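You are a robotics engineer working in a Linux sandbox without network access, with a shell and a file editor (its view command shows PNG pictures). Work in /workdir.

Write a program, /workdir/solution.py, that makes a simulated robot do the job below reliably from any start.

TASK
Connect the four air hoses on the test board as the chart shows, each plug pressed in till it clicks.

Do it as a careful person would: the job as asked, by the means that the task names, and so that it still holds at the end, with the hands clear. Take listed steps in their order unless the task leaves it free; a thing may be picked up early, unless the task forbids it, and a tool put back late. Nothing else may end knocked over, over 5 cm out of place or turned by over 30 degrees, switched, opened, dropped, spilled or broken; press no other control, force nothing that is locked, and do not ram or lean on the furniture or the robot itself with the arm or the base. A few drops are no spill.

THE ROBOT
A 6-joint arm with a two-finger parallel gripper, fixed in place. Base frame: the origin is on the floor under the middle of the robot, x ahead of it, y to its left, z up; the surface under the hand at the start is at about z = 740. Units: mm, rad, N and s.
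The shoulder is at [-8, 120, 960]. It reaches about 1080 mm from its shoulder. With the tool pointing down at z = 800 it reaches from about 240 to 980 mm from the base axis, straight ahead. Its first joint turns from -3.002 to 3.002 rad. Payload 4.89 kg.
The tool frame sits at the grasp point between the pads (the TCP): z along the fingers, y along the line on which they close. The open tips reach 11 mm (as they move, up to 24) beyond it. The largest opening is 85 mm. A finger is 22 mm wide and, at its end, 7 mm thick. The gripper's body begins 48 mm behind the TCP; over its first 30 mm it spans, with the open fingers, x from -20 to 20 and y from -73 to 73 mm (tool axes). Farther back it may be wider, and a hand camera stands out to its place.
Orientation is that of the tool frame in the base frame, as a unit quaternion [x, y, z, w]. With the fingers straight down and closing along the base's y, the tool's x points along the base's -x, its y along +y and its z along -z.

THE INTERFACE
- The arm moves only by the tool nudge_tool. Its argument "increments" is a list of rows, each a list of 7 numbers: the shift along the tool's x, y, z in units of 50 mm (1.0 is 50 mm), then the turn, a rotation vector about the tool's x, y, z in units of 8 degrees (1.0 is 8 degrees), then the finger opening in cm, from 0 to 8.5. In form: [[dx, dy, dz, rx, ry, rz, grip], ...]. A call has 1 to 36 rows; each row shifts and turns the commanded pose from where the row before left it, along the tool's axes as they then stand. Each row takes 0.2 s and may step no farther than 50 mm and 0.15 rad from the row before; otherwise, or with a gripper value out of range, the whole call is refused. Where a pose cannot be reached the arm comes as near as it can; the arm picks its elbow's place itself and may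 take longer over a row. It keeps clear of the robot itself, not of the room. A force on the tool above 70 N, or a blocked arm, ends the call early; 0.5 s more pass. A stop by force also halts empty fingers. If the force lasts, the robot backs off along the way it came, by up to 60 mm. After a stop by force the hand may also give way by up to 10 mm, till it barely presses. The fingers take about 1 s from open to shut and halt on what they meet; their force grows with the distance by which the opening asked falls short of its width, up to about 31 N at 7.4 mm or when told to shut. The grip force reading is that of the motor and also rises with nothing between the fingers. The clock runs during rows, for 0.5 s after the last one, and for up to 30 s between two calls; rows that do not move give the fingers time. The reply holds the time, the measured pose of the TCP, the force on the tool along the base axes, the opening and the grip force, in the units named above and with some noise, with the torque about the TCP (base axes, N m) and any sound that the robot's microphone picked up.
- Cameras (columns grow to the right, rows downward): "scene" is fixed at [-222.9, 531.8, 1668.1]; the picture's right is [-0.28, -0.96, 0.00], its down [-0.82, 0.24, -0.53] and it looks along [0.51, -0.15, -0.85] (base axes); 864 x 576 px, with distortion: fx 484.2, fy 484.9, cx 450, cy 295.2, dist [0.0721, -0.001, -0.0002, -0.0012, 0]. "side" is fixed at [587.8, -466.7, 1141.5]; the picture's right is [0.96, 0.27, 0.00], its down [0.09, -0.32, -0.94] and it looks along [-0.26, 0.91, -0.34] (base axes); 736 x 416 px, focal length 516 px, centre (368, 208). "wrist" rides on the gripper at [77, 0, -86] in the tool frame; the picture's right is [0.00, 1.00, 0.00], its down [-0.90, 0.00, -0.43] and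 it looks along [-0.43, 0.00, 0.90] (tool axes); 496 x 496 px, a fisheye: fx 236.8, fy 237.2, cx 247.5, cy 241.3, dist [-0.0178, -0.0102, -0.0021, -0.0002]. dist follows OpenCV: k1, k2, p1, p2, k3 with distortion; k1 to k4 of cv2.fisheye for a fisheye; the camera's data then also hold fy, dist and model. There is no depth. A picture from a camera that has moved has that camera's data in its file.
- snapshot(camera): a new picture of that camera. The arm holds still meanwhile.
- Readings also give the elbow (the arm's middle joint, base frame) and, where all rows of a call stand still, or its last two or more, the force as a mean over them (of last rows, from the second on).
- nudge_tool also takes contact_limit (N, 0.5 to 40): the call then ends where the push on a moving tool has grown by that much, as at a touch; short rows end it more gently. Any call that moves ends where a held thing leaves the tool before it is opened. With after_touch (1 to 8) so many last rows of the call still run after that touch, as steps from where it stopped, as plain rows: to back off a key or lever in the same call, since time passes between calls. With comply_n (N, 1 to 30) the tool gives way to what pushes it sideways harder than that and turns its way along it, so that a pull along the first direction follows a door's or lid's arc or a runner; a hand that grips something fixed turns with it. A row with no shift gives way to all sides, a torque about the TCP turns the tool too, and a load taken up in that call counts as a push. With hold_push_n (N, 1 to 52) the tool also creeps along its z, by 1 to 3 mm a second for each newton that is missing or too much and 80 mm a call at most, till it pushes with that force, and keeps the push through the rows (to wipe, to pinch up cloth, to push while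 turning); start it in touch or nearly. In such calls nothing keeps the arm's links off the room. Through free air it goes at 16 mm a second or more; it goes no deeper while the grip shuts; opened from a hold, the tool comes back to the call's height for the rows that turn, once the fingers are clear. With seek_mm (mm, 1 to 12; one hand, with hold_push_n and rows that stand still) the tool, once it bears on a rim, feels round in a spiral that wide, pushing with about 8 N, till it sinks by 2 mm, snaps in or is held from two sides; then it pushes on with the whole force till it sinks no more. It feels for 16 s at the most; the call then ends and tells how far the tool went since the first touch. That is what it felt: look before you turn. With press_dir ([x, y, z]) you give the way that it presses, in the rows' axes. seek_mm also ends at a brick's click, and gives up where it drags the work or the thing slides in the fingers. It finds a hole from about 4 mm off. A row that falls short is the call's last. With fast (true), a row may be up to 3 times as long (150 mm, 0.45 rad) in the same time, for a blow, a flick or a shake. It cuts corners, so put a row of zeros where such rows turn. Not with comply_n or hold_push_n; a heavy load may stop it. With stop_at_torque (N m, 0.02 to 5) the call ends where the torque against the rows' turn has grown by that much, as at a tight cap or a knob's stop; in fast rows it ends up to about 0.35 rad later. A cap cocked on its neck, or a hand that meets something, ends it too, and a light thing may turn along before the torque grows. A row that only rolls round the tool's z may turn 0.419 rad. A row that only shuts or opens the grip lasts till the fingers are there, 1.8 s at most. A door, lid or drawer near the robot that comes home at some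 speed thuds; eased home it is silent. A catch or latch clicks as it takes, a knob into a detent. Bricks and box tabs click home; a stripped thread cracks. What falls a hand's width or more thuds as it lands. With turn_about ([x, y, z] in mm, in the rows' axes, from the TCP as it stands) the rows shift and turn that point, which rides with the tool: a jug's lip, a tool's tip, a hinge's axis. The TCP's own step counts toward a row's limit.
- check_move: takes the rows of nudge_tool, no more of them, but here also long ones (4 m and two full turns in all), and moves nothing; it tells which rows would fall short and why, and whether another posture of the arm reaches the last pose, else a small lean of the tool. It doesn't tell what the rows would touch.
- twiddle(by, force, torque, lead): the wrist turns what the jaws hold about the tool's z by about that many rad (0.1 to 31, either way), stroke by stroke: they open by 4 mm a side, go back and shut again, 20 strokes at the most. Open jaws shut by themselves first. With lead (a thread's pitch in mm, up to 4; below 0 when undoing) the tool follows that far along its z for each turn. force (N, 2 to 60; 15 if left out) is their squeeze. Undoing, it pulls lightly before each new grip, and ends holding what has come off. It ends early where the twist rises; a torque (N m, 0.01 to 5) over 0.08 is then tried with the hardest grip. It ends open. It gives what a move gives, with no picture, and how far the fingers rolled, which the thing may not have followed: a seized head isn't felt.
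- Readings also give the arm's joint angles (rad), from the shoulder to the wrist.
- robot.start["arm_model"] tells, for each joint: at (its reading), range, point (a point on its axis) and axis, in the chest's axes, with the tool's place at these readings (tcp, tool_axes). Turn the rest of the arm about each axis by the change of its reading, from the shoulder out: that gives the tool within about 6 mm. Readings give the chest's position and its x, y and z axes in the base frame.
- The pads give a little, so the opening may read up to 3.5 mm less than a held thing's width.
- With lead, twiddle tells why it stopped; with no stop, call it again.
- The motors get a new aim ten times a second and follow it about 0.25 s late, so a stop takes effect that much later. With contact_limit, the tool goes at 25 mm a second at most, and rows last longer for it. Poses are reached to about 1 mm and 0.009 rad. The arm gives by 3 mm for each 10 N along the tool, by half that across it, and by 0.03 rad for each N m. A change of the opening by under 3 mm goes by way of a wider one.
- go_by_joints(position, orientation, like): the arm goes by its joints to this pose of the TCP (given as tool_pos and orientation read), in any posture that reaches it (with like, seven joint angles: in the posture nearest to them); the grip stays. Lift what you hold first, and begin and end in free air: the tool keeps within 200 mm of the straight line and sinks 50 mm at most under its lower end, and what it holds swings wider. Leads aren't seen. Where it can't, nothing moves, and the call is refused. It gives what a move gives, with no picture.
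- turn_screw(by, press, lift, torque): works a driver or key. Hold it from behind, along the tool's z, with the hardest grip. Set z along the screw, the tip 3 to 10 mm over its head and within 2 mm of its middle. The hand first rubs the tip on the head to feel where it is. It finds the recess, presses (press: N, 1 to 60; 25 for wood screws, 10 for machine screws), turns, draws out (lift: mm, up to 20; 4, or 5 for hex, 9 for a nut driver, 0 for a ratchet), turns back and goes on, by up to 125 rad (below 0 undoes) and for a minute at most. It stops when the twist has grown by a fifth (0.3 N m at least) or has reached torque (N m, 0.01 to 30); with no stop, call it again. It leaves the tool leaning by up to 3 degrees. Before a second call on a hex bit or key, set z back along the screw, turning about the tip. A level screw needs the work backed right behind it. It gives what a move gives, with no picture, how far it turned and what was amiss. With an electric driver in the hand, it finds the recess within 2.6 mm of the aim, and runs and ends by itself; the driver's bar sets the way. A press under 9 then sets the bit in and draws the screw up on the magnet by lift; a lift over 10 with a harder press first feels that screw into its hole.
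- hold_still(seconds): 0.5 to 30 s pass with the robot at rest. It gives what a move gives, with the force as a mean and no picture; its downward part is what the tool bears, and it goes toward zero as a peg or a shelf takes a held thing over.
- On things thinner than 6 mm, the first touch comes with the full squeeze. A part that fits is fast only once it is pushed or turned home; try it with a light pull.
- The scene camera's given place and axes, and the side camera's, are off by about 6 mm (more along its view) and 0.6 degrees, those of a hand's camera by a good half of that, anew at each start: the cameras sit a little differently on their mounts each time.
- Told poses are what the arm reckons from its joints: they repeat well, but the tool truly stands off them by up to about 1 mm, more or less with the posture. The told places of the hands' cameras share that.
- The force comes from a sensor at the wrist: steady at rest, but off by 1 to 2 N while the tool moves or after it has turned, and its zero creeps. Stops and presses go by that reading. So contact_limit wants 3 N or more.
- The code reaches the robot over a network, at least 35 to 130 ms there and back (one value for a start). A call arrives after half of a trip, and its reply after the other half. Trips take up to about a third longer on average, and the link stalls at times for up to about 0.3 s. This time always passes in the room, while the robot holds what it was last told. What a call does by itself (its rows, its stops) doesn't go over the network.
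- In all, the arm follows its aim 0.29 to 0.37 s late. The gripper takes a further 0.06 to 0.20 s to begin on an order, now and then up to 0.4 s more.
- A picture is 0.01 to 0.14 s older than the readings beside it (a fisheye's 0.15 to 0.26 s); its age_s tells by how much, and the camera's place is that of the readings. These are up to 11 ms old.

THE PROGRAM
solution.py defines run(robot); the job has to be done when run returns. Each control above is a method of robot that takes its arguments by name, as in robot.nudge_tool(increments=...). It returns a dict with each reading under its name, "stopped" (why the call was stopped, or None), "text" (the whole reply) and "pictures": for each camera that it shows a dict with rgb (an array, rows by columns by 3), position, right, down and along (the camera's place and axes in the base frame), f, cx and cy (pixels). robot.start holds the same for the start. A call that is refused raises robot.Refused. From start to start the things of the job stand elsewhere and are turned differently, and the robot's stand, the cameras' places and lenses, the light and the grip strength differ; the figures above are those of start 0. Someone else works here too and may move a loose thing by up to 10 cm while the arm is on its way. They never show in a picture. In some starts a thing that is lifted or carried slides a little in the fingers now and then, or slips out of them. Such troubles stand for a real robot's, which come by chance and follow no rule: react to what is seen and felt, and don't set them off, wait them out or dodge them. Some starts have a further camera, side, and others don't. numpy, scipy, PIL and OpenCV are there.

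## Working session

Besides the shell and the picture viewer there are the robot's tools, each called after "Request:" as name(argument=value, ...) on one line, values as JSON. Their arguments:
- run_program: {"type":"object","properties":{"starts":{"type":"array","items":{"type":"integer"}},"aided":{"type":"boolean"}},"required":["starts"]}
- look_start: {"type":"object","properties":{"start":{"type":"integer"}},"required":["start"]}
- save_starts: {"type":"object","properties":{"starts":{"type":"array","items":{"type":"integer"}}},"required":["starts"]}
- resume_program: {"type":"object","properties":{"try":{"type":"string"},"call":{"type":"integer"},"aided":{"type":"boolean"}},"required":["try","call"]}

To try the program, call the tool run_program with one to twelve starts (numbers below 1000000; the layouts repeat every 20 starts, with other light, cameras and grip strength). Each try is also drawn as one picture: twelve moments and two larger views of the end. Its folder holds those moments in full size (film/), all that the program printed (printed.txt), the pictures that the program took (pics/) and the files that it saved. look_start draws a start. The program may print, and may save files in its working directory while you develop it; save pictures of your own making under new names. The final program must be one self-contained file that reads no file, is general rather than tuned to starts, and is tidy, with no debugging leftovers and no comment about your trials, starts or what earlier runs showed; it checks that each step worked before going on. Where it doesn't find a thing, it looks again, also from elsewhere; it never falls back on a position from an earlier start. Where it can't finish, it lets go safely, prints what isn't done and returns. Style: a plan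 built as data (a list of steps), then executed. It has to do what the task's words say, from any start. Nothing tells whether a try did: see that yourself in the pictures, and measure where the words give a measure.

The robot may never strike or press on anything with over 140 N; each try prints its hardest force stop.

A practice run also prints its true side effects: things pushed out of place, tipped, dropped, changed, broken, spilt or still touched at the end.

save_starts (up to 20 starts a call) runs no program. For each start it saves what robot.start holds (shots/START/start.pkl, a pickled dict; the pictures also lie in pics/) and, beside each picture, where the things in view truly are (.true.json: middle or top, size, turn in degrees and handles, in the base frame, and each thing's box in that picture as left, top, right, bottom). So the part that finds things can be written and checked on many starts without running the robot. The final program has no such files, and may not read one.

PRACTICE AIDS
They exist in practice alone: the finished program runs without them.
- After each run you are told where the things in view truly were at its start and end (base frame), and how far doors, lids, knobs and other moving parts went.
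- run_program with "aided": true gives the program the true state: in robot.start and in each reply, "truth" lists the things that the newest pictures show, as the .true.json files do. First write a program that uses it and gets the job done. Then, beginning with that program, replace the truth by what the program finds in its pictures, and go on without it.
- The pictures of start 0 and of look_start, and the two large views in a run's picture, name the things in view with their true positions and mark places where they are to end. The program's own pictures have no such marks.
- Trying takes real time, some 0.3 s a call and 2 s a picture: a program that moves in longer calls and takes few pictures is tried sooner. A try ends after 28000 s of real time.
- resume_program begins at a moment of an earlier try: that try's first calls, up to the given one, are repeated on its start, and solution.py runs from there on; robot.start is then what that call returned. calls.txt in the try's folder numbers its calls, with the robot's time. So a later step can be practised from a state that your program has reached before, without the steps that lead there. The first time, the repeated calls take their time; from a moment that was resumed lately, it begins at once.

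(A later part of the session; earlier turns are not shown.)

View /workdir/v/m.png

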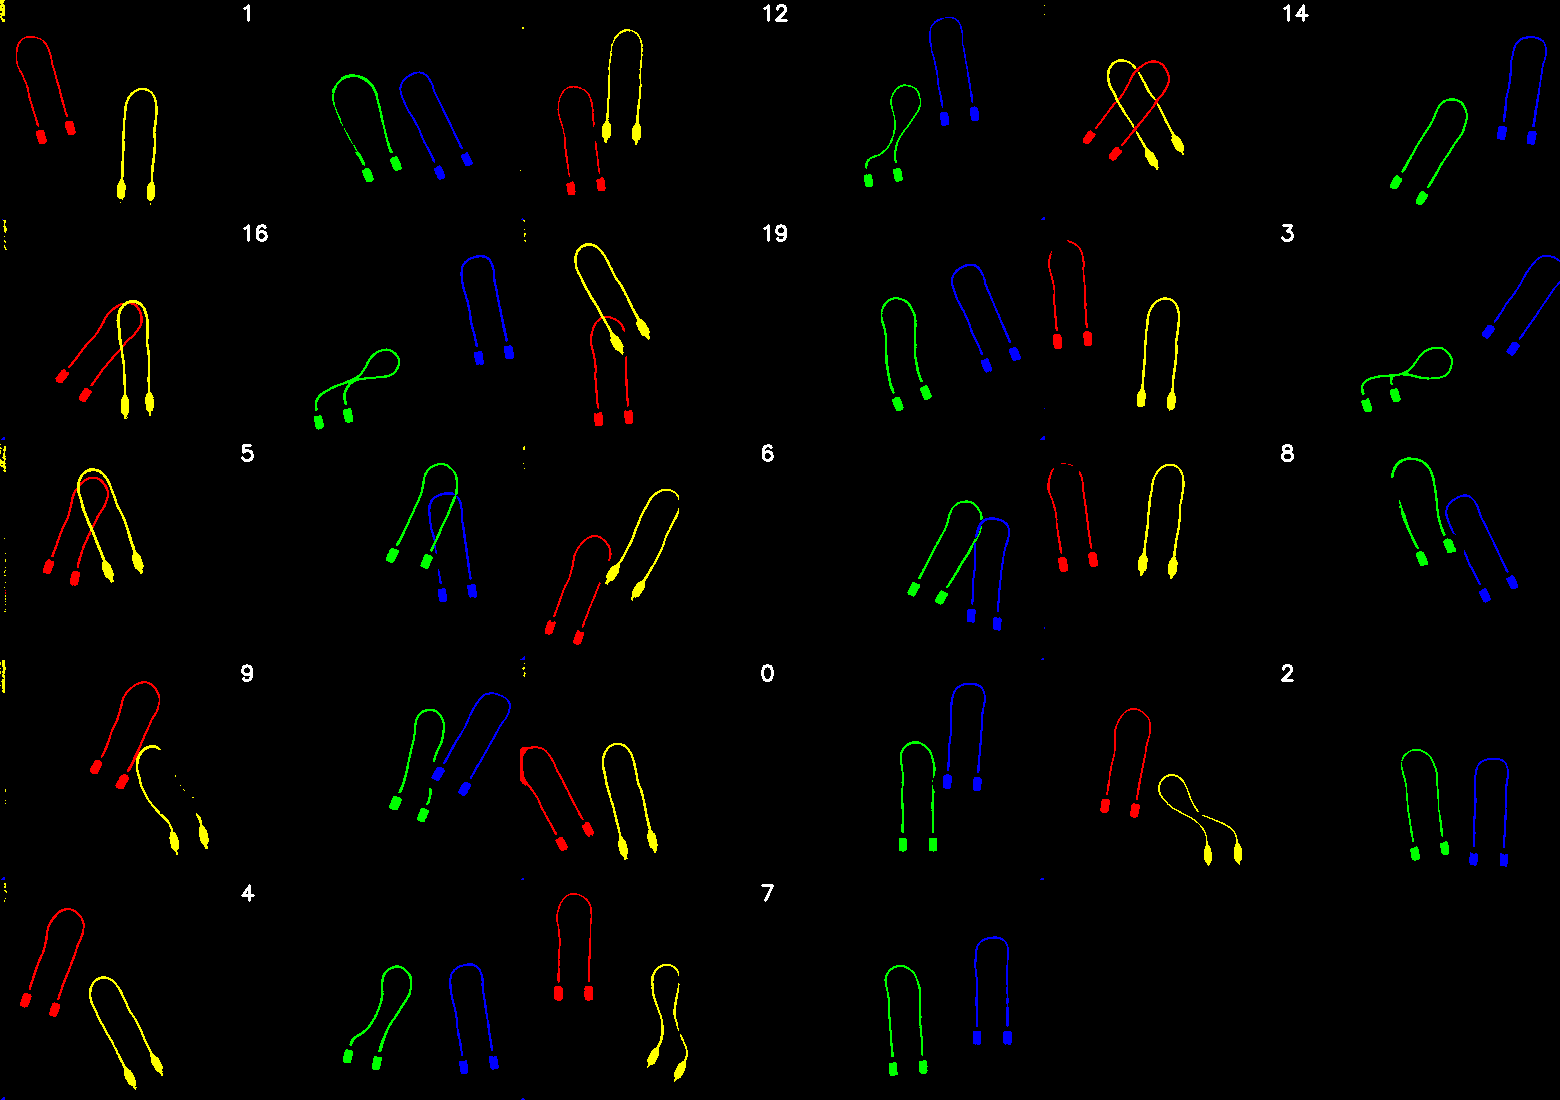

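```bash
cd /workdir && ls -la . src dev && cat build.sh && wc -l src/*.py && cat src/01_base.py src/02_arm.py
```

```text
.:
total 112
drwxr-xr-x  9 agent agent  4096 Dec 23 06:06 .
drwxr-xr-x 22 root  root   4096 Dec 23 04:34 ..
-rwxr-xr-x  1 agent agent   220 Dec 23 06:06 build.sh
drwxr-xr-x  2 agent agent  4096 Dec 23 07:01 dev
drwxr-xr-x  2 agent agent  4096 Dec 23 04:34 pics
drwxr-xr-x 35 agent agent  4096 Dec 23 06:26 runs
drwxr-xr-x 22 agent agent  4096 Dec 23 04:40 shots
-rw-r--r--  1 agent agent 72012 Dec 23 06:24 solution.py
drwxr-xr-x  2 agent agent  4096 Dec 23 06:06 src
drwxr-xr-x  3 agent agent  4096 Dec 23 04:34 start0
drwxr-xr-x  2 agent agent  4096 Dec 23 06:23 v

dev:
total 156
drwxr-xr-x 2 agent agent 4096 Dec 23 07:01 .
drwxr-xr-x 9 agent agent 4096 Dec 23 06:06 ..
-rw-r--r-- 1 agent agent  361 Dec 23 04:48 b0.pkl
-rw-r--r-- 1 agent agent 2676 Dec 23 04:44 base0.py
-rw-r--r-- 1 agent agent 1702 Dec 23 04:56 boards.pkl
-rw-r--r-- 1 agent agent 1482 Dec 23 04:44 cam0.py
-rw-r--r-- 1 agent agent 1191 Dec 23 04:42 e1.py
-rw-r--r-- 1 agent agent 1270 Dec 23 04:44 e2.py
-rw-r--r-- 1 agent agent 2027 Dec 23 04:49 e3.py
-rw-r--r-- 1 agent agent 2118 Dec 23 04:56 e4.py
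-rw-r--r-- 1 agent agent 1796 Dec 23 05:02 e5.py
-rw-r--r-- 1 agent agent 2921 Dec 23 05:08 e6.py
-rw-r--r-- 1 agent agent 7778 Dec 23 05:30 e7.py
-rw-r--r-- 1 agent agent 1663 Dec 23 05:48 e8.py
-rwxr-xr-x 1 agent agent  234 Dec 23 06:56 lg.sh
-rw-r--r-- 1 agent agent 2670 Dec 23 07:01 lib.py
-rw-r--r-- 1 agent agent 5849 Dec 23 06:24 log.py
-rw-r--r-- 1 agent agent  492 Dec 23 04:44 m1.py
-rw-r--r-- 1 agent agent  553 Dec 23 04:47 m2.py
-rw-r--r-- 1 agent agent 2979 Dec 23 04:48 m3.py
-rw-r--r-- 1 agent agent 1001 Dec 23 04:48 m4.py
-rw-r--r-- 1 agent agent 1172 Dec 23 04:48 m5.py
-rw-r--r-- 1 agent agent 2091 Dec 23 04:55 m6.py
-rw-r--r-- 1 agent agent  955 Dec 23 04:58 m7.py
-rw-r--r-- 1 agent agent  542 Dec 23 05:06 m8.py
-rw-r--r-- 1 agent agent 1295 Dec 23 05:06 m9.py
-rw-r--r-- 1 agent agent  802 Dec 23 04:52 mont.py
-rw-r--r-- 1 agent agent 1029 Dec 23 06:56 pm.py
-rw-r--r-- 1 agent agent  542 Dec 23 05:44 seat.py
-rw-r--r-- 1 agent agent 1711 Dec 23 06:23 sum.py
-rw-r--r-- 1 agent agent  319 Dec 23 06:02 t1.py
-rw-r--r-- 1 agent agent  169 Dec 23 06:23 t2.py
-rw-r--r-- 1 agent agent  584 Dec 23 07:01 t3.py
-rw-r--r-- 1 agent agent 1247 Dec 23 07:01 t4.py
-rw-r--r-- 1 agent agent 1176 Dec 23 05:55 th.py
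-rw-r--r-- 1 agent agent  753 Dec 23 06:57 top.py
-rw-r--r-- 1 agent agent 1277 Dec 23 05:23 tp.py

src:
total 92
drwxr-xr-x 2 agent agent  4096 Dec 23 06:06 .
drwxr-xr-x 9 agent agent  4096 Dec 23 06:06 ..
-rw-r--r-- 1 agent agent  5185 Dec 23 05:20 01_base.py
-rw-r--r-- 1 agent agent  7496 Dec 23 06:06 02_arm.py
-rw-r--r-- 1 agent agent  6340 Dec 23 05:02 03_board.py
-rw-r--r-- 1 agent agent  2897 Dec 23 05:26 04_chart.py
-rw-r--r-- 1 agent agent  5269 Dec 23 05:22 05_room.py
-rw-r--r-- 1 agent agent  9942 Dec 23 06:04 06_plugs.py
-rw-r--r-- 1 agent agent  9896 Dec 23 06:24 07_planner.py
-rw-r--r-- 1 agent agent  8215 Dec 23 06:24 08_eyes.py
-rw-r--r-- 1 agent agent 10923 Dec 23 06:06 09_job.py
#!/bin/sh
cd /workdir
if [ "$1" = final ]; then cat src/0*.py > solution.py; else cat src/0*.py dev/log.py $1 > solution.py; fi
python3 -c "import ast;ast.parse(open('/workdir/solution.py').read())" && wc -l solution.py
  149 src/01_base.py
  161 src/02_arm.py
  131 src/03_board.py
   57 src/04_chart.py
  100 src/05_room.py
  189 src/06_plugs.py
  170 src/07_planner.py
  148 src/08_eyes.py
  230 src/09_job.py
 1335 total
"""Connects the four air hoses of the test board as its chart shows.

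Units are mm, rad and N; positions are in the robot's base frame unless a name says otherwise.
The board frame has u along the valve row (A to D), v toward the cylinders and z up from the bench.
"""
import itertools
from collections import namedtuple

import cv2
import numpy as np
from scipy import ndimage
from scipy.optimize import least_squares
from scipy.spatial.transform import Rotation

UP = np.array([0.0, 0.0, 1.0])
BENCH_Z = 740.0

Pose = namedtuple("Pose", "p R")


class Trouble(Exception):
    """A step did not work out."""


# ---------------------------------------------------------------- geometry

def unit(v):
    v = np.asarray(v, float)
    return v / (np.linalg.norm(v, axis=-1, keepdims=True) + 1e-12)


def length(v):
    return np.linalg.norm(v, axis=-1)


def turn(rotvec):
    return Rotation.from_rotvec(rotvec).as_matrix()


def heading(angle):
    return np.array([np.cos(angle), np.sin(angle), 0.0])


def bearing(v):
    return float(np.arctan2(v[1], v[0]))


def angle_between(a, b):
    return float(np.arccos(np.clip(unit(a) @ unit(b), -1, 1)))


def across(v, axis):
    """The part of v that is square to the unit vector axis."""
    return v - axis * (v @ axis)


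def frame(z, x):
    """Axes with the given z and with x as near to the given one as can be."""
    z = unit(z)
    x = unit(across(np.asarray(x, float), z))
    return np.column_stack([x, np.cross(z, x), z])


def shifted(pose, by):
    return Pose(pose.p + by, pose.R)


def peak_offset(a, b, c):
    """Where the parabola through three evenly spaced values peaks, from the middle one."""
    bend = a - 2 * b + c
    return 0.5 * (a - c) / bend if bend < 0 else 0.0


def ramp(x, low, high):
    return np.clip((x - low) / (high - low), 0, 1)


def smallest_turn(a, b):
    """The angle between two sets of axes."""
    return float(Rotation.from_matrix(a.T @ b).magnitude())


# ---------------------------------------------------------------- cameras

def told_pose(picture):
    axes = np.column_stack([picture["right"], picture["down"], picture["along"]])
    return Pose(np.array(picture["position"], float), Rotation.from_matrix(axes).as_matrix())


class View:
    """A picture with its camera; mount corrects the camera's told place and axes."""

    def __init__(self, picture, told=None, mount=np.zeros(6)):
        self.rgb = np.ascontiguousarray(picture["rgb"])
        self.told = told or told_pose(picture)
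        self.focal = np.array([picture["f"], picture.get("fy", picture["f"])], float)
        self.centre = np.array([picture["cx"], picture["cy"]], float)
        self.dist = np.array(picture.get("dist", np.zeros(5)), float)
        self.fisheye = picture.get("model") == "fisheye"
        self.remount(mount)

    def remount(self, mount):
        self.p = self.told.p + self.told.R @ mount[:3]
        self.R = self.told.R @ turn(mount[3:])

    def lens(self, angle):
        """How far from the picture's centre, in focal lengths, a fisheye shows this angle."""
        s, k = angle * angle, self.dist
        return angle * (1 + s * (k[0] + s * (k[1] + s * (k[2] + s * k[3]))))

    def project(self, points, field=1.2):
        """Pixel of each point; points outside the lens's field land far off the picture."""
        q = (np.asarray(points, float) - self.p) @ self.R
        x, y, z = q[..., 0], q[..., 1], q[..., 2]
        r, k = np.hypot(x, y) + 1e-9, self.dist
        angle = np.arctan2(r, z)
        if self.fisheye:
            xy = q[..., :2] * (self.lens(angle) / r)[..., None]
        else:
            x, y = x / np.maximum(z, 1e-6), y / np.maximum(z, 1e-6)
            s = np.minimum(x * x + y * y, 9.0)
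            gain = 1 + s * (k[0] + s * (k[1] + s * k[4]))
            xy = np.stack([x * gain + 2 * k[2] * x * y + k[3] * (s + 2 * x * x),
                           y * gain + k[2] * (s + 2 * y * y) + 2 * k[3] * x * y], -1)
        return np.where((angle < field)[..., None], xy * self.focal + self.centre, -1000.0)

    def sample(self, points, image=None, smooth=cv2.INTER_LINEAR):
        """The picture, or a map of the same size, at a grid of points."""
        pixel = self.project(points).astype(np.float32)
        return cv2.remap(self.rgb if image is None else image, pixel[..., 0], pixel[..., 1], smooth)


class HandView(View):
    """A picture of the wrist's fisheye, with the pose and the opening of the hand that took it."""

    def __init__(self, picture, tool_at, opening, camera, mount):
        axes = told_pose(picture).R
        self.tool, self.opening = Pose(tool_at, axes @ camera.R.T), opening
        super().__init__(picture, Pose(tool_at + self.tool.R @ camera.p, axes), mount)

    def rays(self):
        """The direction in which each pixel looks."""
        height, width = self.rgb.shape[:2]
        xy = (np.stack(np.meshgrid(np.arange(width), np.arange(height)), -1) - self.centre) / self.focal
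        angles = np.linspace(0, 1.6, 800)
        angle = np.interp(length(xy), self.lens(angles), angles)[..., None]
        return (np.concatenate([unit(xy) * np.sin(angle), np.cos(angle)], -1) @ self.R.T).astype(np.float32)


# ---------------------------------------------------------------- the arm

class Kinematics:
    """Joint angles and link places for tool poses, in the elbow-up posture of the start."""

    def __init__(self, start):
        model = start["arm_model"]
        point = np.array(model["point"]) + np.array(start["chest position"])
        tcp = np.array(model["tcp"]) + np.array(start["chest position"])
        side, tool_z = unit(model["axis"][1]), np.array(model["tool_axes"][2])
        self.base = point[0]
        self.tool_length = (tcp - point[5]) @ tool_z
        wrist = tcp - self.tool_length * tool_z
        self.upper_arm = length(across(point[3] - point[1], side))
        self.forearm = length(across(point[4] - point[3], side))
        self.wrist_link = length(across(wrist - point[4], side))
        self.shoulder_side, self.elbow_side, self.wrist_side = (
            (p - self.base) @ side for p in (point[1], point[3], wrist))
        self.limits = np.array(model["range"])[[0, 1, 3, 4, 5, 6]]

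    def solve(self, p, R):
        """For N poses: joint angles (N, 6; NaN out of reach) and the places of the joints."""
        x, z = R[:, :, 0], R[:, :, 2]
        wrist = p - self.tool_length * z
        d = wrist - self.base
        with np.errstate(invalid="ignore"):
            swing = np.arctan2(d[:, 1], d[:, 0]) - np.arcsin(self.wrist_side / length(d[:, :2]))
            ahead = np.stack([np.cos(swing), np.sin(swing), 0 * swing], -1)
            side = np.cross(UP, ahead)
            pitch = np.arctan2(-np.sum(z * ahead, -1), -z[:, 2])
            link = np.cos(pitch)[:, None] * ahead - np.sin(pitch)[:, None] * UP
            knuckle = wrist - self.wrist_link * link
            out, up = np.sum((knuckle - self.base) * ahead, -1), knuckle[:, 2] - self.base[2]
            a, b = self.upper_arm, self.forearm
            bend = np.arccos((out ** 2 + up ** 2 - a * a - b * b) / (2 * a * b))
            lean = np.arctan2(out, up) - np.arctan2(b * np.sin(bend), a + b * np.cos(bend))
            tip = np.arccos(np.sum(z * side, -1))
            roll = np.arctan2(-np.sum(x * np.cross(z, link), -1), -np.sum(x * link, -1))
        elbow = self.base + a * (np.sin(lean)[:, None] * ahead + np.cos(lean)[:, None] * UP)
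        joints = np.stack([swing, lean, bend, lean + bend - pitch, tip, roll], -1)
        return joints, dict(wrist=wrist, knuckle=knuckle, elbow=elbow, side=side)

    @staticmethod
    def axes(joints):
        """The tool's axes at these joint angles."""
        swing, lean, bend, nod, tip, roll = joints
        ahead = heading(swing)
        side, pitch = np.cross(UP, ahead), lean + bend - nod
        link = np.cos(pitch) * ahead - np.sin(pitch) * UP
        z = np.cos(tip) * side - np.sin(tip) * (np.sin(pitch) * ahead + np.cos(pitch) * UP)
        return frame(z, -link * np.cos(roll) - np.cross(z, link) * np.sin(roll))

    def between(self, a, b, step=45.0, swivel=0.14):
        """Poses from a to b: the TCP goes straight and the wrist turns the way its joints allow."""
        ends, _ = self.solve(np.array([a.p, b.p]), np.array([a.R, b.R]))
        if np.isnan(ends).any():
            raise Trouble("a pose is out of reach")
        blend = [self.axes(q) for q in np.linspace(ends[0], ends[1], 9)]
        angle = 8 * max(smallest_turn(r, s) for r, s in zip(blend, blend[1:]))
        count = max(1, int(np.ceil(max(length(b.p - a.p) / step, angle / swivel))))
        return [Pose(a.p + t * (b.p - a.p), self.axes(ends[0] + t * (ends[1] - ends[0])))
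                for t in np.arange(1, count + 1) / count]


class Arm:
    """Moves the tool through poses, and keeps track of the pose that it was last told."""

    MAX_ROWS = 36

    def __init__(self, robot):
        self.robot = robot
        self.kin = Kinematics(robot.start)
        self.reply = robot.start
        self.grip = min(self.opening, 85.0)
        self.aim = self.pose
        camera = told_pose(robot.start["pictures"]["wrist"])
        self.camera = Pose((camera.p - self.aim.p) @ self.aim.R, self.aim.R.T @ camera.R)
        self.mount = np.zeros(6)
        self.heard = ""

    @property
    def pose(self):
        return Pose(np.array(self.reply["tool_pos"], float), Rotation.from_quat(self.reply["orientation"]).as_matrix())

    @property
    def force(self):
        return np.array(self.reply.get("mean force", self.reply["contact_force"]), float)

    @property
    def opening(self):
        return float(self.reply["opening"])

    def give(self, force):
        """How far the arm gives way to a force on the tool."""
        along = self.aim.R[:, 2]
        return 0.15 * (force + along * (force @ along))

    def take(self, reply):
        self.reply = reply
        self.heard += " " + str(reply.get("heard") or "")

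    def rows(self, start, poses):
        rows = []
        for a, b in zip([start] + poses, poses):
            spin = Rotation.from_matrix(a.R.T @ b.R).as_rotvec()
            rows.append([float(v) for v in (*(a.R.T @ (b.p - a.p) / 50), *(spin / np.radians(8)), self.grip / 10)])
        return rows

    def route(self, start, waypoints, step=45.0, swivel=0.14):
        return [pose for a, b in zip([start] + waypoints, waypoints)
                for pose in self.kin.between(a, b, step, swivel)]

    def can_reach(self, *waypoints):
        """Whether the robot expects to pass through these poses without falling short."""
        poses = self.route(self.aim, list(waypoints), step=400, swivel=0.7)
        try:
            return not self.robot.check_move(increments=self.rows(self.aim, poses)).get("would fall short")
        except self.robot.Refused:
            return False

    def follow(self, poses, **options):
        """Goes through the poses, one row each. Tells whether the last one was reached."""
        for i in range(0, len(poses), self.MAX_ROWS):
            part = poses[i:i + self.MAX_ROWS]
            self.take(self.robot.nudge_tool(increments=self.rows(self.aim, part), **options))
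            self.aim = part[-1]
            if self.reply["stopped"] or length(self.pose.p - self.aim.p) > 14:
                self.aim = self.pose
                return False
        return True

    def move(self, *waypoints, step=45.0, swivel=0.14, rest=0, **options):
        poses = self.route(self.aim, list(waypoints), step, swivel)
        return self.follow(poses + poses[-1:] * rest, **options)

    def settle(self, goal, tolerance=0.35):
        """In free air: corrects the pose until the reading agrees with the goal."""
        for _ in range(4):
            self.aim = self.pose
            if length(goal.p - self.aim.p) < tolerance and smallest_turn(goal.R, self.aim.R) < 0.012:
                break
            self.move(goal, rest=1)

        self.grip = opening
        self.follow([self.aim])

    def wait(self, seconds=0.5):
        self.take(self.robot.hold_still(seconds=seconds))

    def picture(self):
        """A wrist picture; the arm has to be at rest."""
        picture = self.robot.snapshot(camera="wrist")["pictures"]["wrist"]
        return HandView(picture, self.pose.p, self.opening, self.camera, self.mount)

    def gaze(self, target, distance, facing, lean=0.0):
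        """A tool pose that shows the target clear of the fingers; the tool leans toward facing."""
        R = frame(np.sin(lean) * facing - np.cos(lean) * UP, -facing)
        return Pose(target - distance * unit(R[:, 2] - 0.1 * R[:, 0]) - R @ self.camera.p, R)
```

```bash
cd /workdir && cat src/03_board.py src/04_chart.py src/05_room.py
```

```text
# ---------------------------------------------------------------- the board

PORT_HEIGHT = 53.0
VALVE_PORTS = {"A": (-90, 0), "B": (-30, 0), "C": (30, 0), "D": (90, 0)}
CYLINDER_PORTS = {"PUSH OUT": (-170, 142), "PUSH IN": (-75, 142), "CLAMP OPEN": (75, 142), "CLAMP SHUT": (170, 142)}
PORTS = {**VALVE_PORTS, **CYLINDER_PORTS}
LABEL_V = -23.5


class Placement:
    """A frame that stands on the bench."""

    def __init__(self, x, y, z, yaw):
        self.values = np.array([x, y, z, yaw], float)
        self.origin, self.R = self.values[:3], turn(yaw * UP)
        self.u, self.v = self.R[:, 0], self.R[:, 1]

    def world(self, local):
        return np.asarray(local, float) @ self.R.T + self.origin

    def local(self, world):
        return (np.asarray(world, float) - self.origin) @ self.R

    def port(self, name):
        return self.world([*PORTS[name], PORT_HEIGHT])


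def best_placement(maps, xs, ys, yaws, score):
    """The best (score, x, y, yaw) of a pattern on maps seen from above.

    score gets a function that gives a map as it is found at (u, v) from every possible origin.
    """
    step, best = xs[1] - xs[0], (-np.inf, 0.0, 0.0, 0.0)
    for yaw in yaws:
        def at(name, u, v):
            dx, dy = turn(yaw * UP)[:2, :2] @ (u, v) / step
            return cv2.warpAffine(maps[name], np.array([[1, 0, dx], [0, 1, dy]]), (len(xs), len(ys)),
                                  flags=cv2.INTER_NEAREST | cv2.WARP_INVERSE_MAP)
        total = score(at)
        if total is not None and total.max() > best[0]:
            row, column = np.unravel_index(total.argmax(), total.shape)
            best = (float(total.max()), xs[column], ys[row], yaw)
    return best


def spot_board(view, step=3.0):
    """A rough placement of the board in one view, with a score of up to 8.8."""
    xs = ys = np.arange(-1000, 1000, step)
    x, y = np.meshgrid(xs, ys)
    top = view.sample(np.stack([x, y, np.full_like(x, BENCH_Z + PORT_HEIGHT)], -1)).astype(np.float32) + 4
    r, g, b = cv2.split(top)
    red = np.clip((r / np.maximum(g, b) - 1.7) / 0.6, 0, 1)
    blue = np.clip((b / r - 1.4) / 0.5, 0, 1) * np.clip((b / g - 1.05) / 0.15, 0, 1)
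    maps = dict(red=cv2.GaussianBlur(red, (0, 0), 6 / step), blue=cv2.GaussianBlur(blue, (0, 0), 6 / step),
                light=np.log(cv2.GaussianBlur(top.mean(2), (0, 0), 2.5 / step)))

    def score(at):
        blocks = sum(at("blue" if u < 0 else "red", u, v) for u, v in CYLINDER_PORTS.values())
        if blocks.max() < 2:
            return None
        for u, _ in VALVE_PORTS.values():
            around = np.maximum.reduce([at("light", u - 17, -20), at("light", u + 17, -20), at("light", u, 0)])
            blocks += np.clip(at("light", u, LABEL_V) - around, -0.5, 1.2)
        return blocks

    total, x, y, yaw = best_placement(maps, xs, ys, np.radians(np.arange(-180, 180, 2.0)), score)
    return total, Placement(x, y, BENCH_Z, yaw)


class BoardMarks:
    """Measures the port rings and valve labels; fits the board and the camera's mount to them."""

    SCALE = 4
    MARKS = ([("valve", u, v) for u, v in VALVE_PORTS.values()]
             + [("cylinder", u, v) for u, v in CYLINDER_PORTS.values()]
             + [("label", u, LABEL_V) for u, _ in VALVE_PORTS.values()])

    def __init__(self):
        a, b = self.grid(14)
        label = (abs(a) < 10.5) & (abs(b) < 10)
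        r = np.hypot(*self.grid(7.5))
        shapes = dict(label=label, valve=np.select([r < 3.9, r < 5.2], [-0.3, 1.0]),
                      cylinder=np.select([r < 3.9, r < 5.2], [-1.0, 0.2]))
        self.templates = {kind: cv2.GaussianBlur(shape.astype(np.float32), (0, 0), 0.6 * self.SCALE)
                          for kind, shape in shapes.items()}

    def grid(self, half):
        ticks = np.arange(-round(half * self.SCALE), round(half * self.SCALE) + 1) / self.SCALE
        return np.meshgrid(ticks, ticks)

    def measure(self, view, board, reach):
        """(place on the board, pixel) of each mark that is found within reach of where it is expected."""
        found = []
        for kind, u, v in self.MARKS:
            template = self.templates[kind]
            a, b = self.grid(len(template) // 2 / self.SCALE + reach)
            patch = view.sample(board.world(np.stack([u + a, v + b, a * 0 + PORT_HEIGHT], -1)),
                                smooth=cv2.INTER_CUBIC).astype(np.float32)
            patch = patch.max(2) if kind == "cylinder" else patch.mean(2)
            if kind == "label":
                patch = cv2.morphologyEx(patch, cv2.MORPH_CLOSE, np.ones((21, 21)))
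            match = cv2.matchTemplate(patch, template, cv2.TM_CCOEFF_NORMED)
            y, x = np.unravel_index(match.argmax(), match.shape)
            if match[y, x] > (0.8 if kind == "label" else 0.6) and 0 < min(x, y) and max(x, y) < len(match) - 1:
                du = (x + peak_offset(*match[y, x - 1:x + 2]) - len(match) // 2) / self.SCALE
                dv = (y + peak_offset(*match[y - 1:y + 2, x]) - len(match) // 2) / self.SCALE
                found.append(((u, v, PORT_HEIGHT), view.project(board.world([u + du, v + dv, PORT_HEIGHT]))))
        return found

    def fit(self, views, board, mount, reach, mount_play=1.0):
        """The refined board and mount, and for each view the number of marks that agree with them."""
        seen = [self.measure(view, board, reach) for view in views]
        seen = [(view, *map(np.array, zip(*found))) if found else (view, np.zeros((0, 3)), np.zeros((0, 2)))
                for view, found in zip(views, seen)]
        play = mount_play * np.array([4, 4, 4, 0.007, 0.007, 0.007])
        start = mount if mount_play < 1 else np.zeros(6)

        def misses(x):
            for view in views:
                view.remount(x[4:])
            return [view.project(Placement(*x[:4]).world(places)) - pixels for view, places, pixels in seen]

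        def residuals(x):
            return np.concatenate([miss.ravel() for miss in misses(x)]
                                  + [0.15 * (x[4:] - start) / play, [0.15 * (x[2] - BENCH_Z)]])

        x = least_squares(residuals, np.r_[board.values, mount], loss="soft_l1", f_scale=0.3,
                          x_scale=[1, 1, 1, 0.01, 1, 1, 1, 0.01, 0.01, 0.01]).x
        return Placement(*x[:4]), x[4:], [int(np.sum(length(miss) < 0.8)) for miss in misses(x)]


# ---------------------------------------------------------------- colours and the chart

COLOURS = ("red", "green", "blue", "yellow")
CHART_SLOPE = np.radians(61)
CHART_HALF_WIDTH, CHART_HALF_DEPTH, CHART_HEIGHT = 210.0, 96.5, 265.0
CHART_DOTS = {"A": (-87, 75), "B": (-29, 75), "C": (29, 75), "D": (87, 75), "PUSH OUT": (-163, 197),
              "PUSH IN": (-72, 197), "CLAMP OPEN": (72, 197), "CLAMP SHUT": (163, 197)}


def white_of(view, board):
    """The colour cast of the camera, from the bare plate between the valves and the cylinders."""
    u, v = np.meshgrid(np.arange(-150.0, 150, 3), np.arange(45.0, 80, 3))
    white = np.median(view.sample(board.world(np.stack([u, v, u * 0 + 10], -1))).reshape(-1, 3), 0)
    return (white / white.mean()).astype(np.float32)


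def tints(rgb, white):
    """For each hose colour and for brass, how surely each pixel has it. Yellow passes for brass too."""
    r, g, b = np.moveaxis(rgb.astype(np.float32) / white, -1, 0)
    top = np.maximum(np.maximum(r, g), b) + 6
    warmth = (np.minimum(r, g) - b) / top
    return dict(red=ramp((r - np.maximum(g, b)) / top, 0.24, 0.46),
                green=ramp((g - np.maximum(r, b)) / top, 0.07, 0.25),
                blue=ramp((b - (r + g) / 2) / top, 0.12, 0.38),
                yellow=ramp(warmth, 0.23, 0.45), brass=ramp(warmth, 0.18, 0.33))


def chart_dot(port):
    side, up = CHART_DOTS[port]
    return np.array([side, up * np.cos(CHART_SLOPE) - CHART_HALF_DEPTH, up * np.sin(CHART_SLOPE)])


def read_chart(view, board, white, step=3.0):
    """Where the chart stands, and for each colour the (cylinder port, valve port) that it joins."""
    tint = tints(view.rgb, white)
    rgb = view.rgb.astype(np.float32) / white
    vivid = ramp(np.ptp(rgb, axis=2) / (rgb.max(2) + 6), 0.35, 0.6)
    us, vs = np.arange(-480, 480, step), np.arange(130, 640, step)
    u, v = np.meshgrid(us, vs)
    maps = {}
    for port in CHART_DOTS:
        flat = view.sample(board.world(np.stack([u, v, u * 0 + chart_dot(port)[2]], -1)), vivid)
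        maps[port] = cv2.GaussianBlur(flat, (0, 0), 4 / step) - cv2.GaussianBlur(flat, (0, 0), 16 / step)
    _, u, v, yaw = best_placement(maps, us, vs, np.radians(np.arange(-40, 41, 1.0)),
                                  lambda at: sum(at(port, *chart_dot(port)[:2]) for port in CHART_DOTS))
    chart = Placement(*board.world([u, v, 0]), board.values[3] + yaw)
    ports = {}
    for row in (CYLINDER_PORTS, VALVE_PORTS):
        dots = chart.world([[chart_dot(port) for port in row]])
        seen = np.array([view.sample(dots, tint[colour])[0] for colour in COLOURS])
        if seen.max(1).min() < 0.7 or len(set(seen.argmax(1))) < len(COLOURS):
            raise Trouble("the chart cannot be read")
        for colour, index in zip(COLOURS, seen.argmax(1)):
            ports[colour] = ports.get(colour, ()) + (list(row)[index],)
    return chart, ports


# ---------------------------------------------------------------- what is in the way

Plug = namedtuple("Plug", "centre nose")
Solid = namedtuple("Solid", "planes tints")


def block(frame_, u0, u1, v0, v1, top, tints_=(), slope=np.pi / 2):
    """A solid that stands on the bench; its front may slope. Each plane is (normal, offset)."""
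    normals = np.array([[-1, 0, 0], [1, 0, 0], [0, -np.sin(slope), np.cos(slope)], [0, 1, 0], [0, 0, 1]]) @ frame_.R.T
    offsets = np.array([-u0, u1, -v0 * np.sin(slope), v1, top]) + normals @ frame_.origin
    return Solid(np.column_stack([normals, offsets]).astype(np.float32), tints_)


def board_solids(board):
    solids = [block(board, -200, 200, -48, 180, 10), block(board, -125, 125, -27, 22, 33),
              block(board, -147, -125, -12, 8, 30, ("yellow", "blue"))]
    solids += [block(board, u - 22, u + 22, -35, 15, PORT_HEIGHT) for u, _ in VALVE_PORTS.values()]
    solids += [block(board, u - 13, u + 13, 124, 160, PORT_HEIGHT, ("blue" if u < 0 else "red",))
               for u, _ in CYLINDER_PORTS.values()]
    for side, colour in ((-1, "blue"), (1, "red")):
        solids += [block(board, side * 122 - 48, side * 122 + 48, 128, 156, 45, (colour,)),
                   block(board, side * 42 - 21, side * 42 + 21, 135, 149, 38, ("yellow",))]
    return solids


def plug_solid(plug, bench_z):
    """A loose plug as an obstacle."""
    reach = length(plug.nose[:2])
    return block(Placement(*plug.centre[:2], bench_z, bearing(plug.nose)), -7 - 14 * reach, 7 + 20 * reach, -8, 8,
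                 plug.centre[2] - bench_z + 7 + 14 * abs(plug.nose[2]))


def pad_tip(opening):
    """How far the finger tips reach beyond the TCP."""
    return 24.3 - 13.3 * (opening / 85) ** 2.4


def pad_points(opening):
    """Points on the edges of the two finger pads, in the tool frame."""
    tip = pad_tip(opening)
    outline = [(x, z) for x in (-11, 11) for z in (tip, tip - 8, tip - 17, tip - 27, tip - 37)] + [(-4, tip), (4, tip)]
    return np.array([(x, side * y, z) for x, z in outline for side in (-1, 1) for y in (opening / 2, opening / 2 + 7)])


def hand_spheres(opening):
    """Spheres (x, y, z, radius) that fill the hand behind the pads, with its camera, in the tool frame."""
    half, back = opening / 2, pad_tip(opening) - 24.3
    finger = [(x, half + y, z + back, radius) for y, z, radius, xs in
              ((11, -17, 9, (-5, 5)), (17, -27, 10, (-5, 5)), (2, -32, 10, (-9, 9))) for x in xs]
    knuckle = np.array([54 + 0.2 * half, -64 + 0.1 * half])
    finger += [(x, *knuckle, 11) for x in (-9, 9)] + [(x, *(knuckle + (half + 17, -27 + back)) / 2, 10) for x in (-6, 6)]
    finger += [(0, 16, -62, 21), (0, 34, -76, 21), (82, 6, -98, 13), (88, 6, -92, 9), (90, 6, -107, 13),
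               (-45, 10, -90, 13), (-45, 10, -110, 13)]
    body = [(0, 0, z, 39) for z in (-105, -130, -155, -180, -205)] + [(50, 0, -112, 12), (68, 0, -108, 14)]
    return np.array([(x, side * y, z, radius) for x, y, z, radius in finger for side in (-1, 1)] + body, float)


class Room:
    """What stands on the bench: for keeping the arm clear, and for knowing what a picture cannot show."""

    def __init__(self, board, chart, kin):
        self.board, self.chart, self.kin = board, chart, kin
        self.fixed = board_solids(board)
        self.seated = {}
        self.loose = {}

    @property
    def solids(self):
        chart = block(self.chart, -CHART_HALF_WIDTH, CHART_HALF_WIDTH, -CHART_HALF_DEPTH, CHART_HALF_DEPTH,
                      CHART_HEIGHT, COLOURS, CHART_SLOPE)
        return [chart] + self.fixed + [block(self.board, u - 8, u + 8, v - 8, v + 8, PORT_HEIGHT + 37, (colour, "yellow"))
                                       for (u, v), colour in ((PORTS[port], c) for port, c in self.seated.items())]

    def gap(self, points, extra=()):
        """How far each point is from the bench and from all that stands on it."""
        points = np.asarray(points, np.float32)
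        gap = points[..., 2] - self.board.origin[2]
        for solid in self.solids + list(extra):
            beyond = points @ solid.planes[:, :3].T - solid.planes[:, 3]
            gap = np.minimum(gap, length(np.maximum(beyond, 0)) + np.minimum(beyond.max(-1), 0))
        return gap

    def support(self, point):
        """The height of what is under a point."""
        heights = self.board.origin[2] + np.arange(0.5, 100)
        column = np.column_stack([np.tile(point[:2], (len(heights), 1)), heights])
        return heights[min(np.sum(self.gap(column) < 0), len(heights) - 1)] - 0.5

    def depths(self, eye, rays, grow=2.0):
        """For each solid, how far along each ray it is met; infinite where it isn't."""
        for solid in self.solids:
            pace = rays @ solid.planes[:, :3].T
            with np.errstate(divide="ignore", invalid="ignore"):
                reach = (solid.planes[:, 3] + grow - solid.planes[:, :3] @ eye).astype(np.float32) / pace
                floor = np.where(rays[..., 2] < 0, (self.board.origin[2] - eye[2]) / rays[..., 2], np.inf)
            enter = np.maximum(np.where(pace < 0, reach, 0).max(-1), 0)
            leave = np.minimum(np.where(pace >= 0, reach, np.inf).min(-1), floor)
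            yield solid, np.where(enter < leave, enter, np.inf)
```

```bash
cd /workdir && cat src/06_plugs.py
```

```text
# ---------------------------------------------------------------- seeing plugs

BODY_HALF, BODY_FLAT, NOSE_TIP, GRIP_BEHIND = 13.0, 7.0, 26.5, 6.0
PLUG_PARTS = np.array([(0, BODY_HALF, 7.6), (19.75, 6.75, 3.5), (-17, 4, 5.4), (-26, 5, 2.0)])


class Sight:
    """What a hand view shows of each colour, and where it shows nothing of use."""

    def __init__(self, view, white, room):
        self.view, self.rays, self.tint = view, view.rays(), tints(view.rgb, white)
        self.clear = self.rays @ view.R[:, 2] > np.cos(1.05)
        spheres = np.vstack([hand_spheres(view.opening), np.insert(pad_points(view.opening), 3, 4.0, axis=1)])
        self.hand = np.zeros_like(self.clear)
        for centre, radius in zip(spheres[:, :3] @ view.tool.R.T + view.tool.p - view.p, spheres[:, 3]):
            if length(centre) > 45:
                self.hand |= self.rays @ unit(centre).astype(np.float32) > np.cos(radius / length(centre))
        self.depth = np.full(self.clear.shape, np.inf)
        self.decoy = {colour: np.zeros_like(self.clear) for colour in COLOURS}
        for solid, depth in room.depths(view.p, self.rays):
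            self.depth = np.minimum(self.depth, depth)
            for colour in solid.tints:
                self.decoy[colour] |= np.isfinite(depth)

    def girth(self, colour):
        """For each pixel, how many pixels it lies inside a patch of this colour."""
        patch = (self.tint[colour] > 0.5) & self.clear & ~self.decoy[colour]
        return cv2.distanceTransform(patch.astype(np.uint8), cv2.DIST_L2, 5)


class Glimpse:
    """The pixels of a sight that lie around a place, to be compared with a plug there."""

    def __init__(self, sight, colour, place, radius=38.0, held=False):
        self.eye, self.colour = sight.view.p, colour
        distance = length(place - self.eye)
        near = (sight.rays @ unit(place - self.eye).astype(np.float32) > np.cos(radius / distance)) & sight.clear
        if not held:
            near &= ~sight.hand & (sight.depth > distance - 20)
        self.pixel = distance / sight.view.focal[0]
        self.rays = sight.rays[near].astype(float)
        self.seen = np.array([sight.tint[colour][near], sight.tint["brass"][near]])
        self.sure = ~np.array([sight.decoy[colour][near], sight.decoy["yellow"][near]])

    def outside(self, plug):
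        """How far each ray passes outside of the body, nose, cap and tail; and its slant to the plug's axis."""
        eye = self.eye - plug.centre
        cos = self.rays @ plug.nose
        sin = np.sqrt(1.0001 - cos * cos)
        side = np.abs(self.rays @ np.cross(plug.nose, eye)) / sin
        along = (eye @ plug.nose - cos * (self.rays @ eye)) / sin
        middle, half, radius = PLUG_PARTS.T[:, :, None]
        bulge = np.sqrt(np.maximum(radius ** 2 - side ** 2, 0)) * np.abs(cos)
        return np.maximum(side - radius, np.abs(along - middle * sin) - half * sin - bulge), cos

    def expect(self, plug, blur=0.0):
        """How much of each pixel the plug's colour and its brass would fill."""
        outside, cos = self.outside(plug)
        body, nose, cap, tail = ramp(-outside / (1.5 * self.pixel + blur), -0.5, 0.5)
        toward = cos < 0
        brass = np.where(toward, np.maximum(nose, cap * (1 - body)), np.maximum(nose * (1 - body), cap * (1 - tail)))
        whole = np.maximum.reduce([body, nose, cap, tail])
        if self.colour == "yellow":
            return np.array([whole - 0.4 * nose * (1 - body), whole])
        return np.array([whole - brass, brass])

    def misfit(self, plug, blur=0.0):
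        """Colour that the plug leaves unexplained counts only where nothing else of that colour stands."""
        miss = self.expect(plug, blur) - self.seen
        return (np.where(self.sure, miss, np.maximum(miss, 0)) * [[1.0], [0.7]]).ravel()

    def evidence(self, plug):
        """(seen, visible) areas in mm2 of the body's colour, the nose's brass and colour beside the body."""
        (body, nose, cap, tail), _ = self.outside(plug)
        rest = np.minimum.reduce([nose, cap, tail])
        zones = [((body < -0.7) & (rest > 0) & self.sure[0], self.seen[0]),
                 ((nose < -0.5) & (body > 0) & self.sure[1], self.seen[1]),
                 ((body > 2) & (body < 6) & (rest > 2) & self.sure[0], self.seen[0])]
        return np.array([(seen[zone].sum(), zone.sum()) for zone, seen in zones]) * self.pixel ** 2


def fit_plug(glimpses, plug, strain):
    """The pose near the given one that suits the glimpses best; strain(plug) tells how unlikely a pose is."""
    for blur in (3.0, 0.0):
        start, axes = plug, frame(plug.nose, UP + 0.01)

        def moved(x):
            return Plug(start.centre + x[:3], unit(start.nose + axes[:, :2] @ x[3:] / 20))

        def residuals(x):
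            return np.concatenate([glimpse.misfit(moved(x), blur) for glimpse in glimpses] + [strain(moved(x)), 0.02 * x])

        plug = moved(least_squares(residuals, np.zeros(5), method="lm", xtol=1e-3, ftol=1e-4, max_nfev=120).x)
    return plug


def likeness(glimpses, plug):
    """From 0 to 1: whether the glimpses show a plug in this pose."""
    seen, visible = sum(glimpse.evidence(plug) for glimpse in glimpses).T
    body, nose, beside = seen / np.maximum(visible, [120, 20, 100])
    return float(ramp(body, 0.45, 0.85) * ramp(nose, 0.1, 0.55) * ramp(-beside, -0.5, -0.15))


def plug_spots(sights, colour, room, count):
    """Places where the sights agree on a patch of this colour that is about as thick as a plug."""
    girths = [sight.girth(colour) for sight in sights]
    bench_z = room.board.origin[2]
    heights = bench_z + np.arange(BODY_FLAT, 72, 2.5)
    columns = []
    for sight, girth in zip(sights, girths):
        peaks = (girth > 1.9) & (girth >= ndimage.maximum_filter(girth, 5)) & (sight.rays[..., 2] < -0.3)
        rays = sight.rays[peaks]
        columns.append(sight.view.p + rays[:, None] * ((heights - sight.view.p[2]) / rays[:, 2:])[..., None])
    points = np.concatenate(columns)
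    if not len(points):
        return []
    votes, voters = 0, 0.3
    for sight, girth in zip(sights, girths):
        view, distance = sight.view, length(points - sight.view.p)
        usable = view.sample(points, (sight.clear & ~sight.hand & ~sight.decoy[colour]).astype(np.float32)) > 0.5
        usable &= view.sample(points, np.minimum(sight.depth, 9e3).astype(np.float32)) > distance - 20
        radius = view.sample(points, girth) * distance / view.focal[0]
        votes, voters = votes + usable * ramp(radius, 2.5, 6.5) * ramp(-radius, -13, -10), voters + usable
    gap = room.gap(points)
    u, v, _ = np.moveaxis(room.board.local(points), -1, 0)
    score = votes / voters - 0.01 * np.abs(gap - BODY_FLAT) - (gap < 3) - (np.abs(u) > 640) - (np.abs(v - 50) > 350)
    best, spots = score.argmax(1), []
    for row in np.argsort(-score.max(1)):
        point = points[row, best[row]]
        if score[row].max() > 0.3 and len(spots) < count and all(length(point - spot) > 14 for spot in spots):
            spots.append(point)
    return spots


def plug_at(sights, colour, spot, room):
    """(likeness, plug) for the best plug pose around a spot."""
    glimpses = [Glimpse(sight, colour, spot) for sight in sights]
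    glimpses = sorted((g for g in glimpses if len(g.rays) * g.pixel ** 2 > 1200), key=lambda g: g.pixel)[:4]
    if not glimpses:
        return 0.0, None
    noses = [heading(a) for a in np.arange(20) * np.pi / 10]
    noses += [unit(heading(a) + z * UP) for a in np.arange(8) * np.pi / 4 for z in (-1.2, 0.8)]
    trials = sorted((Plug(spot + shift * nose, nose) for nose in noses for shift in (-5, 5)),
                    key=lambda plug: sum(np.sum(g.misfit(plug, 3.0) ** 2) for g in glimpses[:2]))
    first = trials[0]
    second = next(plug for plug in trials if plug.nose @ first.nose < 0.3)
    rest_z = room.support(spot) + BODY_FLAT
    fits = [fit_plug(glimpses, plug, lambda trial: [0.3 * (trial.centre[2] - rest_z), 4 * trial.nose[2]])
            for plug in (first, second)]
    plug = min(fits, key=lambda plug: sum(np.sum(g.misfit(plug) ** 2) for g in glimpses))
    return likeness(glimpses, plug), plug


def find_plugs(sights, colour, room, count=6):
    """(likeness, plug) of the loose plugs of this colour that the sights show, the surest first."""
    found = []
    for spot in plug_spots(sights, colour, room, count):
        if all(length(spot - plug.centre) > 20 for _, plug in found):
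            score, plug = plug_at(sights, colour, spot, room)
            if score > 0.3 and all(length(plug.centre - other.centre) > 12 for _, other in found):
                found.append((score, plug))
    return sorted(found, key=lambda entry: -entry[0])


def held_plug(sight, colour, held):
    """Corrects, in the tool frame, how far a held plug lies along and beside the fingers.

    The camera cannot tell how the plug has tipped between the pads; that is left as it was.
    """
    tool = sight.view.tool
    start = Plug(tool.p + tool.R @ held.centre, tool.R @ held.nose)
    axes = np.column_stack([tool.R[:, 1], np.cross(start.nose, tool.R[:, 1]), start.nose])

    def strain(trial):
        return np.r_[(trial.centre - start.centre) @ axes * [4, 40, 0.3], (trial.nose @ axes)[:2] * [60, 600]]

    plug = fit_plug([Glimpse(sight, colour, start.centre, held=True)], start, strain)
    return Plug((plug.centre - tool.p) @ tool.R, plug.nose @ tool.R)


def standing_out(sights, colour, port):
    """(how much of its body is seen, how far it stands above its seat) for a plug in a port."""
    seat = Plug(port + BODY_HALF * UP, -UP)
    glimpses = [Glimpse(sight, colour, seat.centre) for sight in sights]
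    plug = fit_plug(glimpses, seat, lambda trial: np.r_[(trial.centre - seat.centre) * [2, 2, 0.2], 40 * trial.nose[:2]])
    seen, visible = sum(glimpse.evidence(plug)[0] for glimpse in glimpses)
    return seen / max(visible, 30), plug.centre[2] - seat.centre[2]
```

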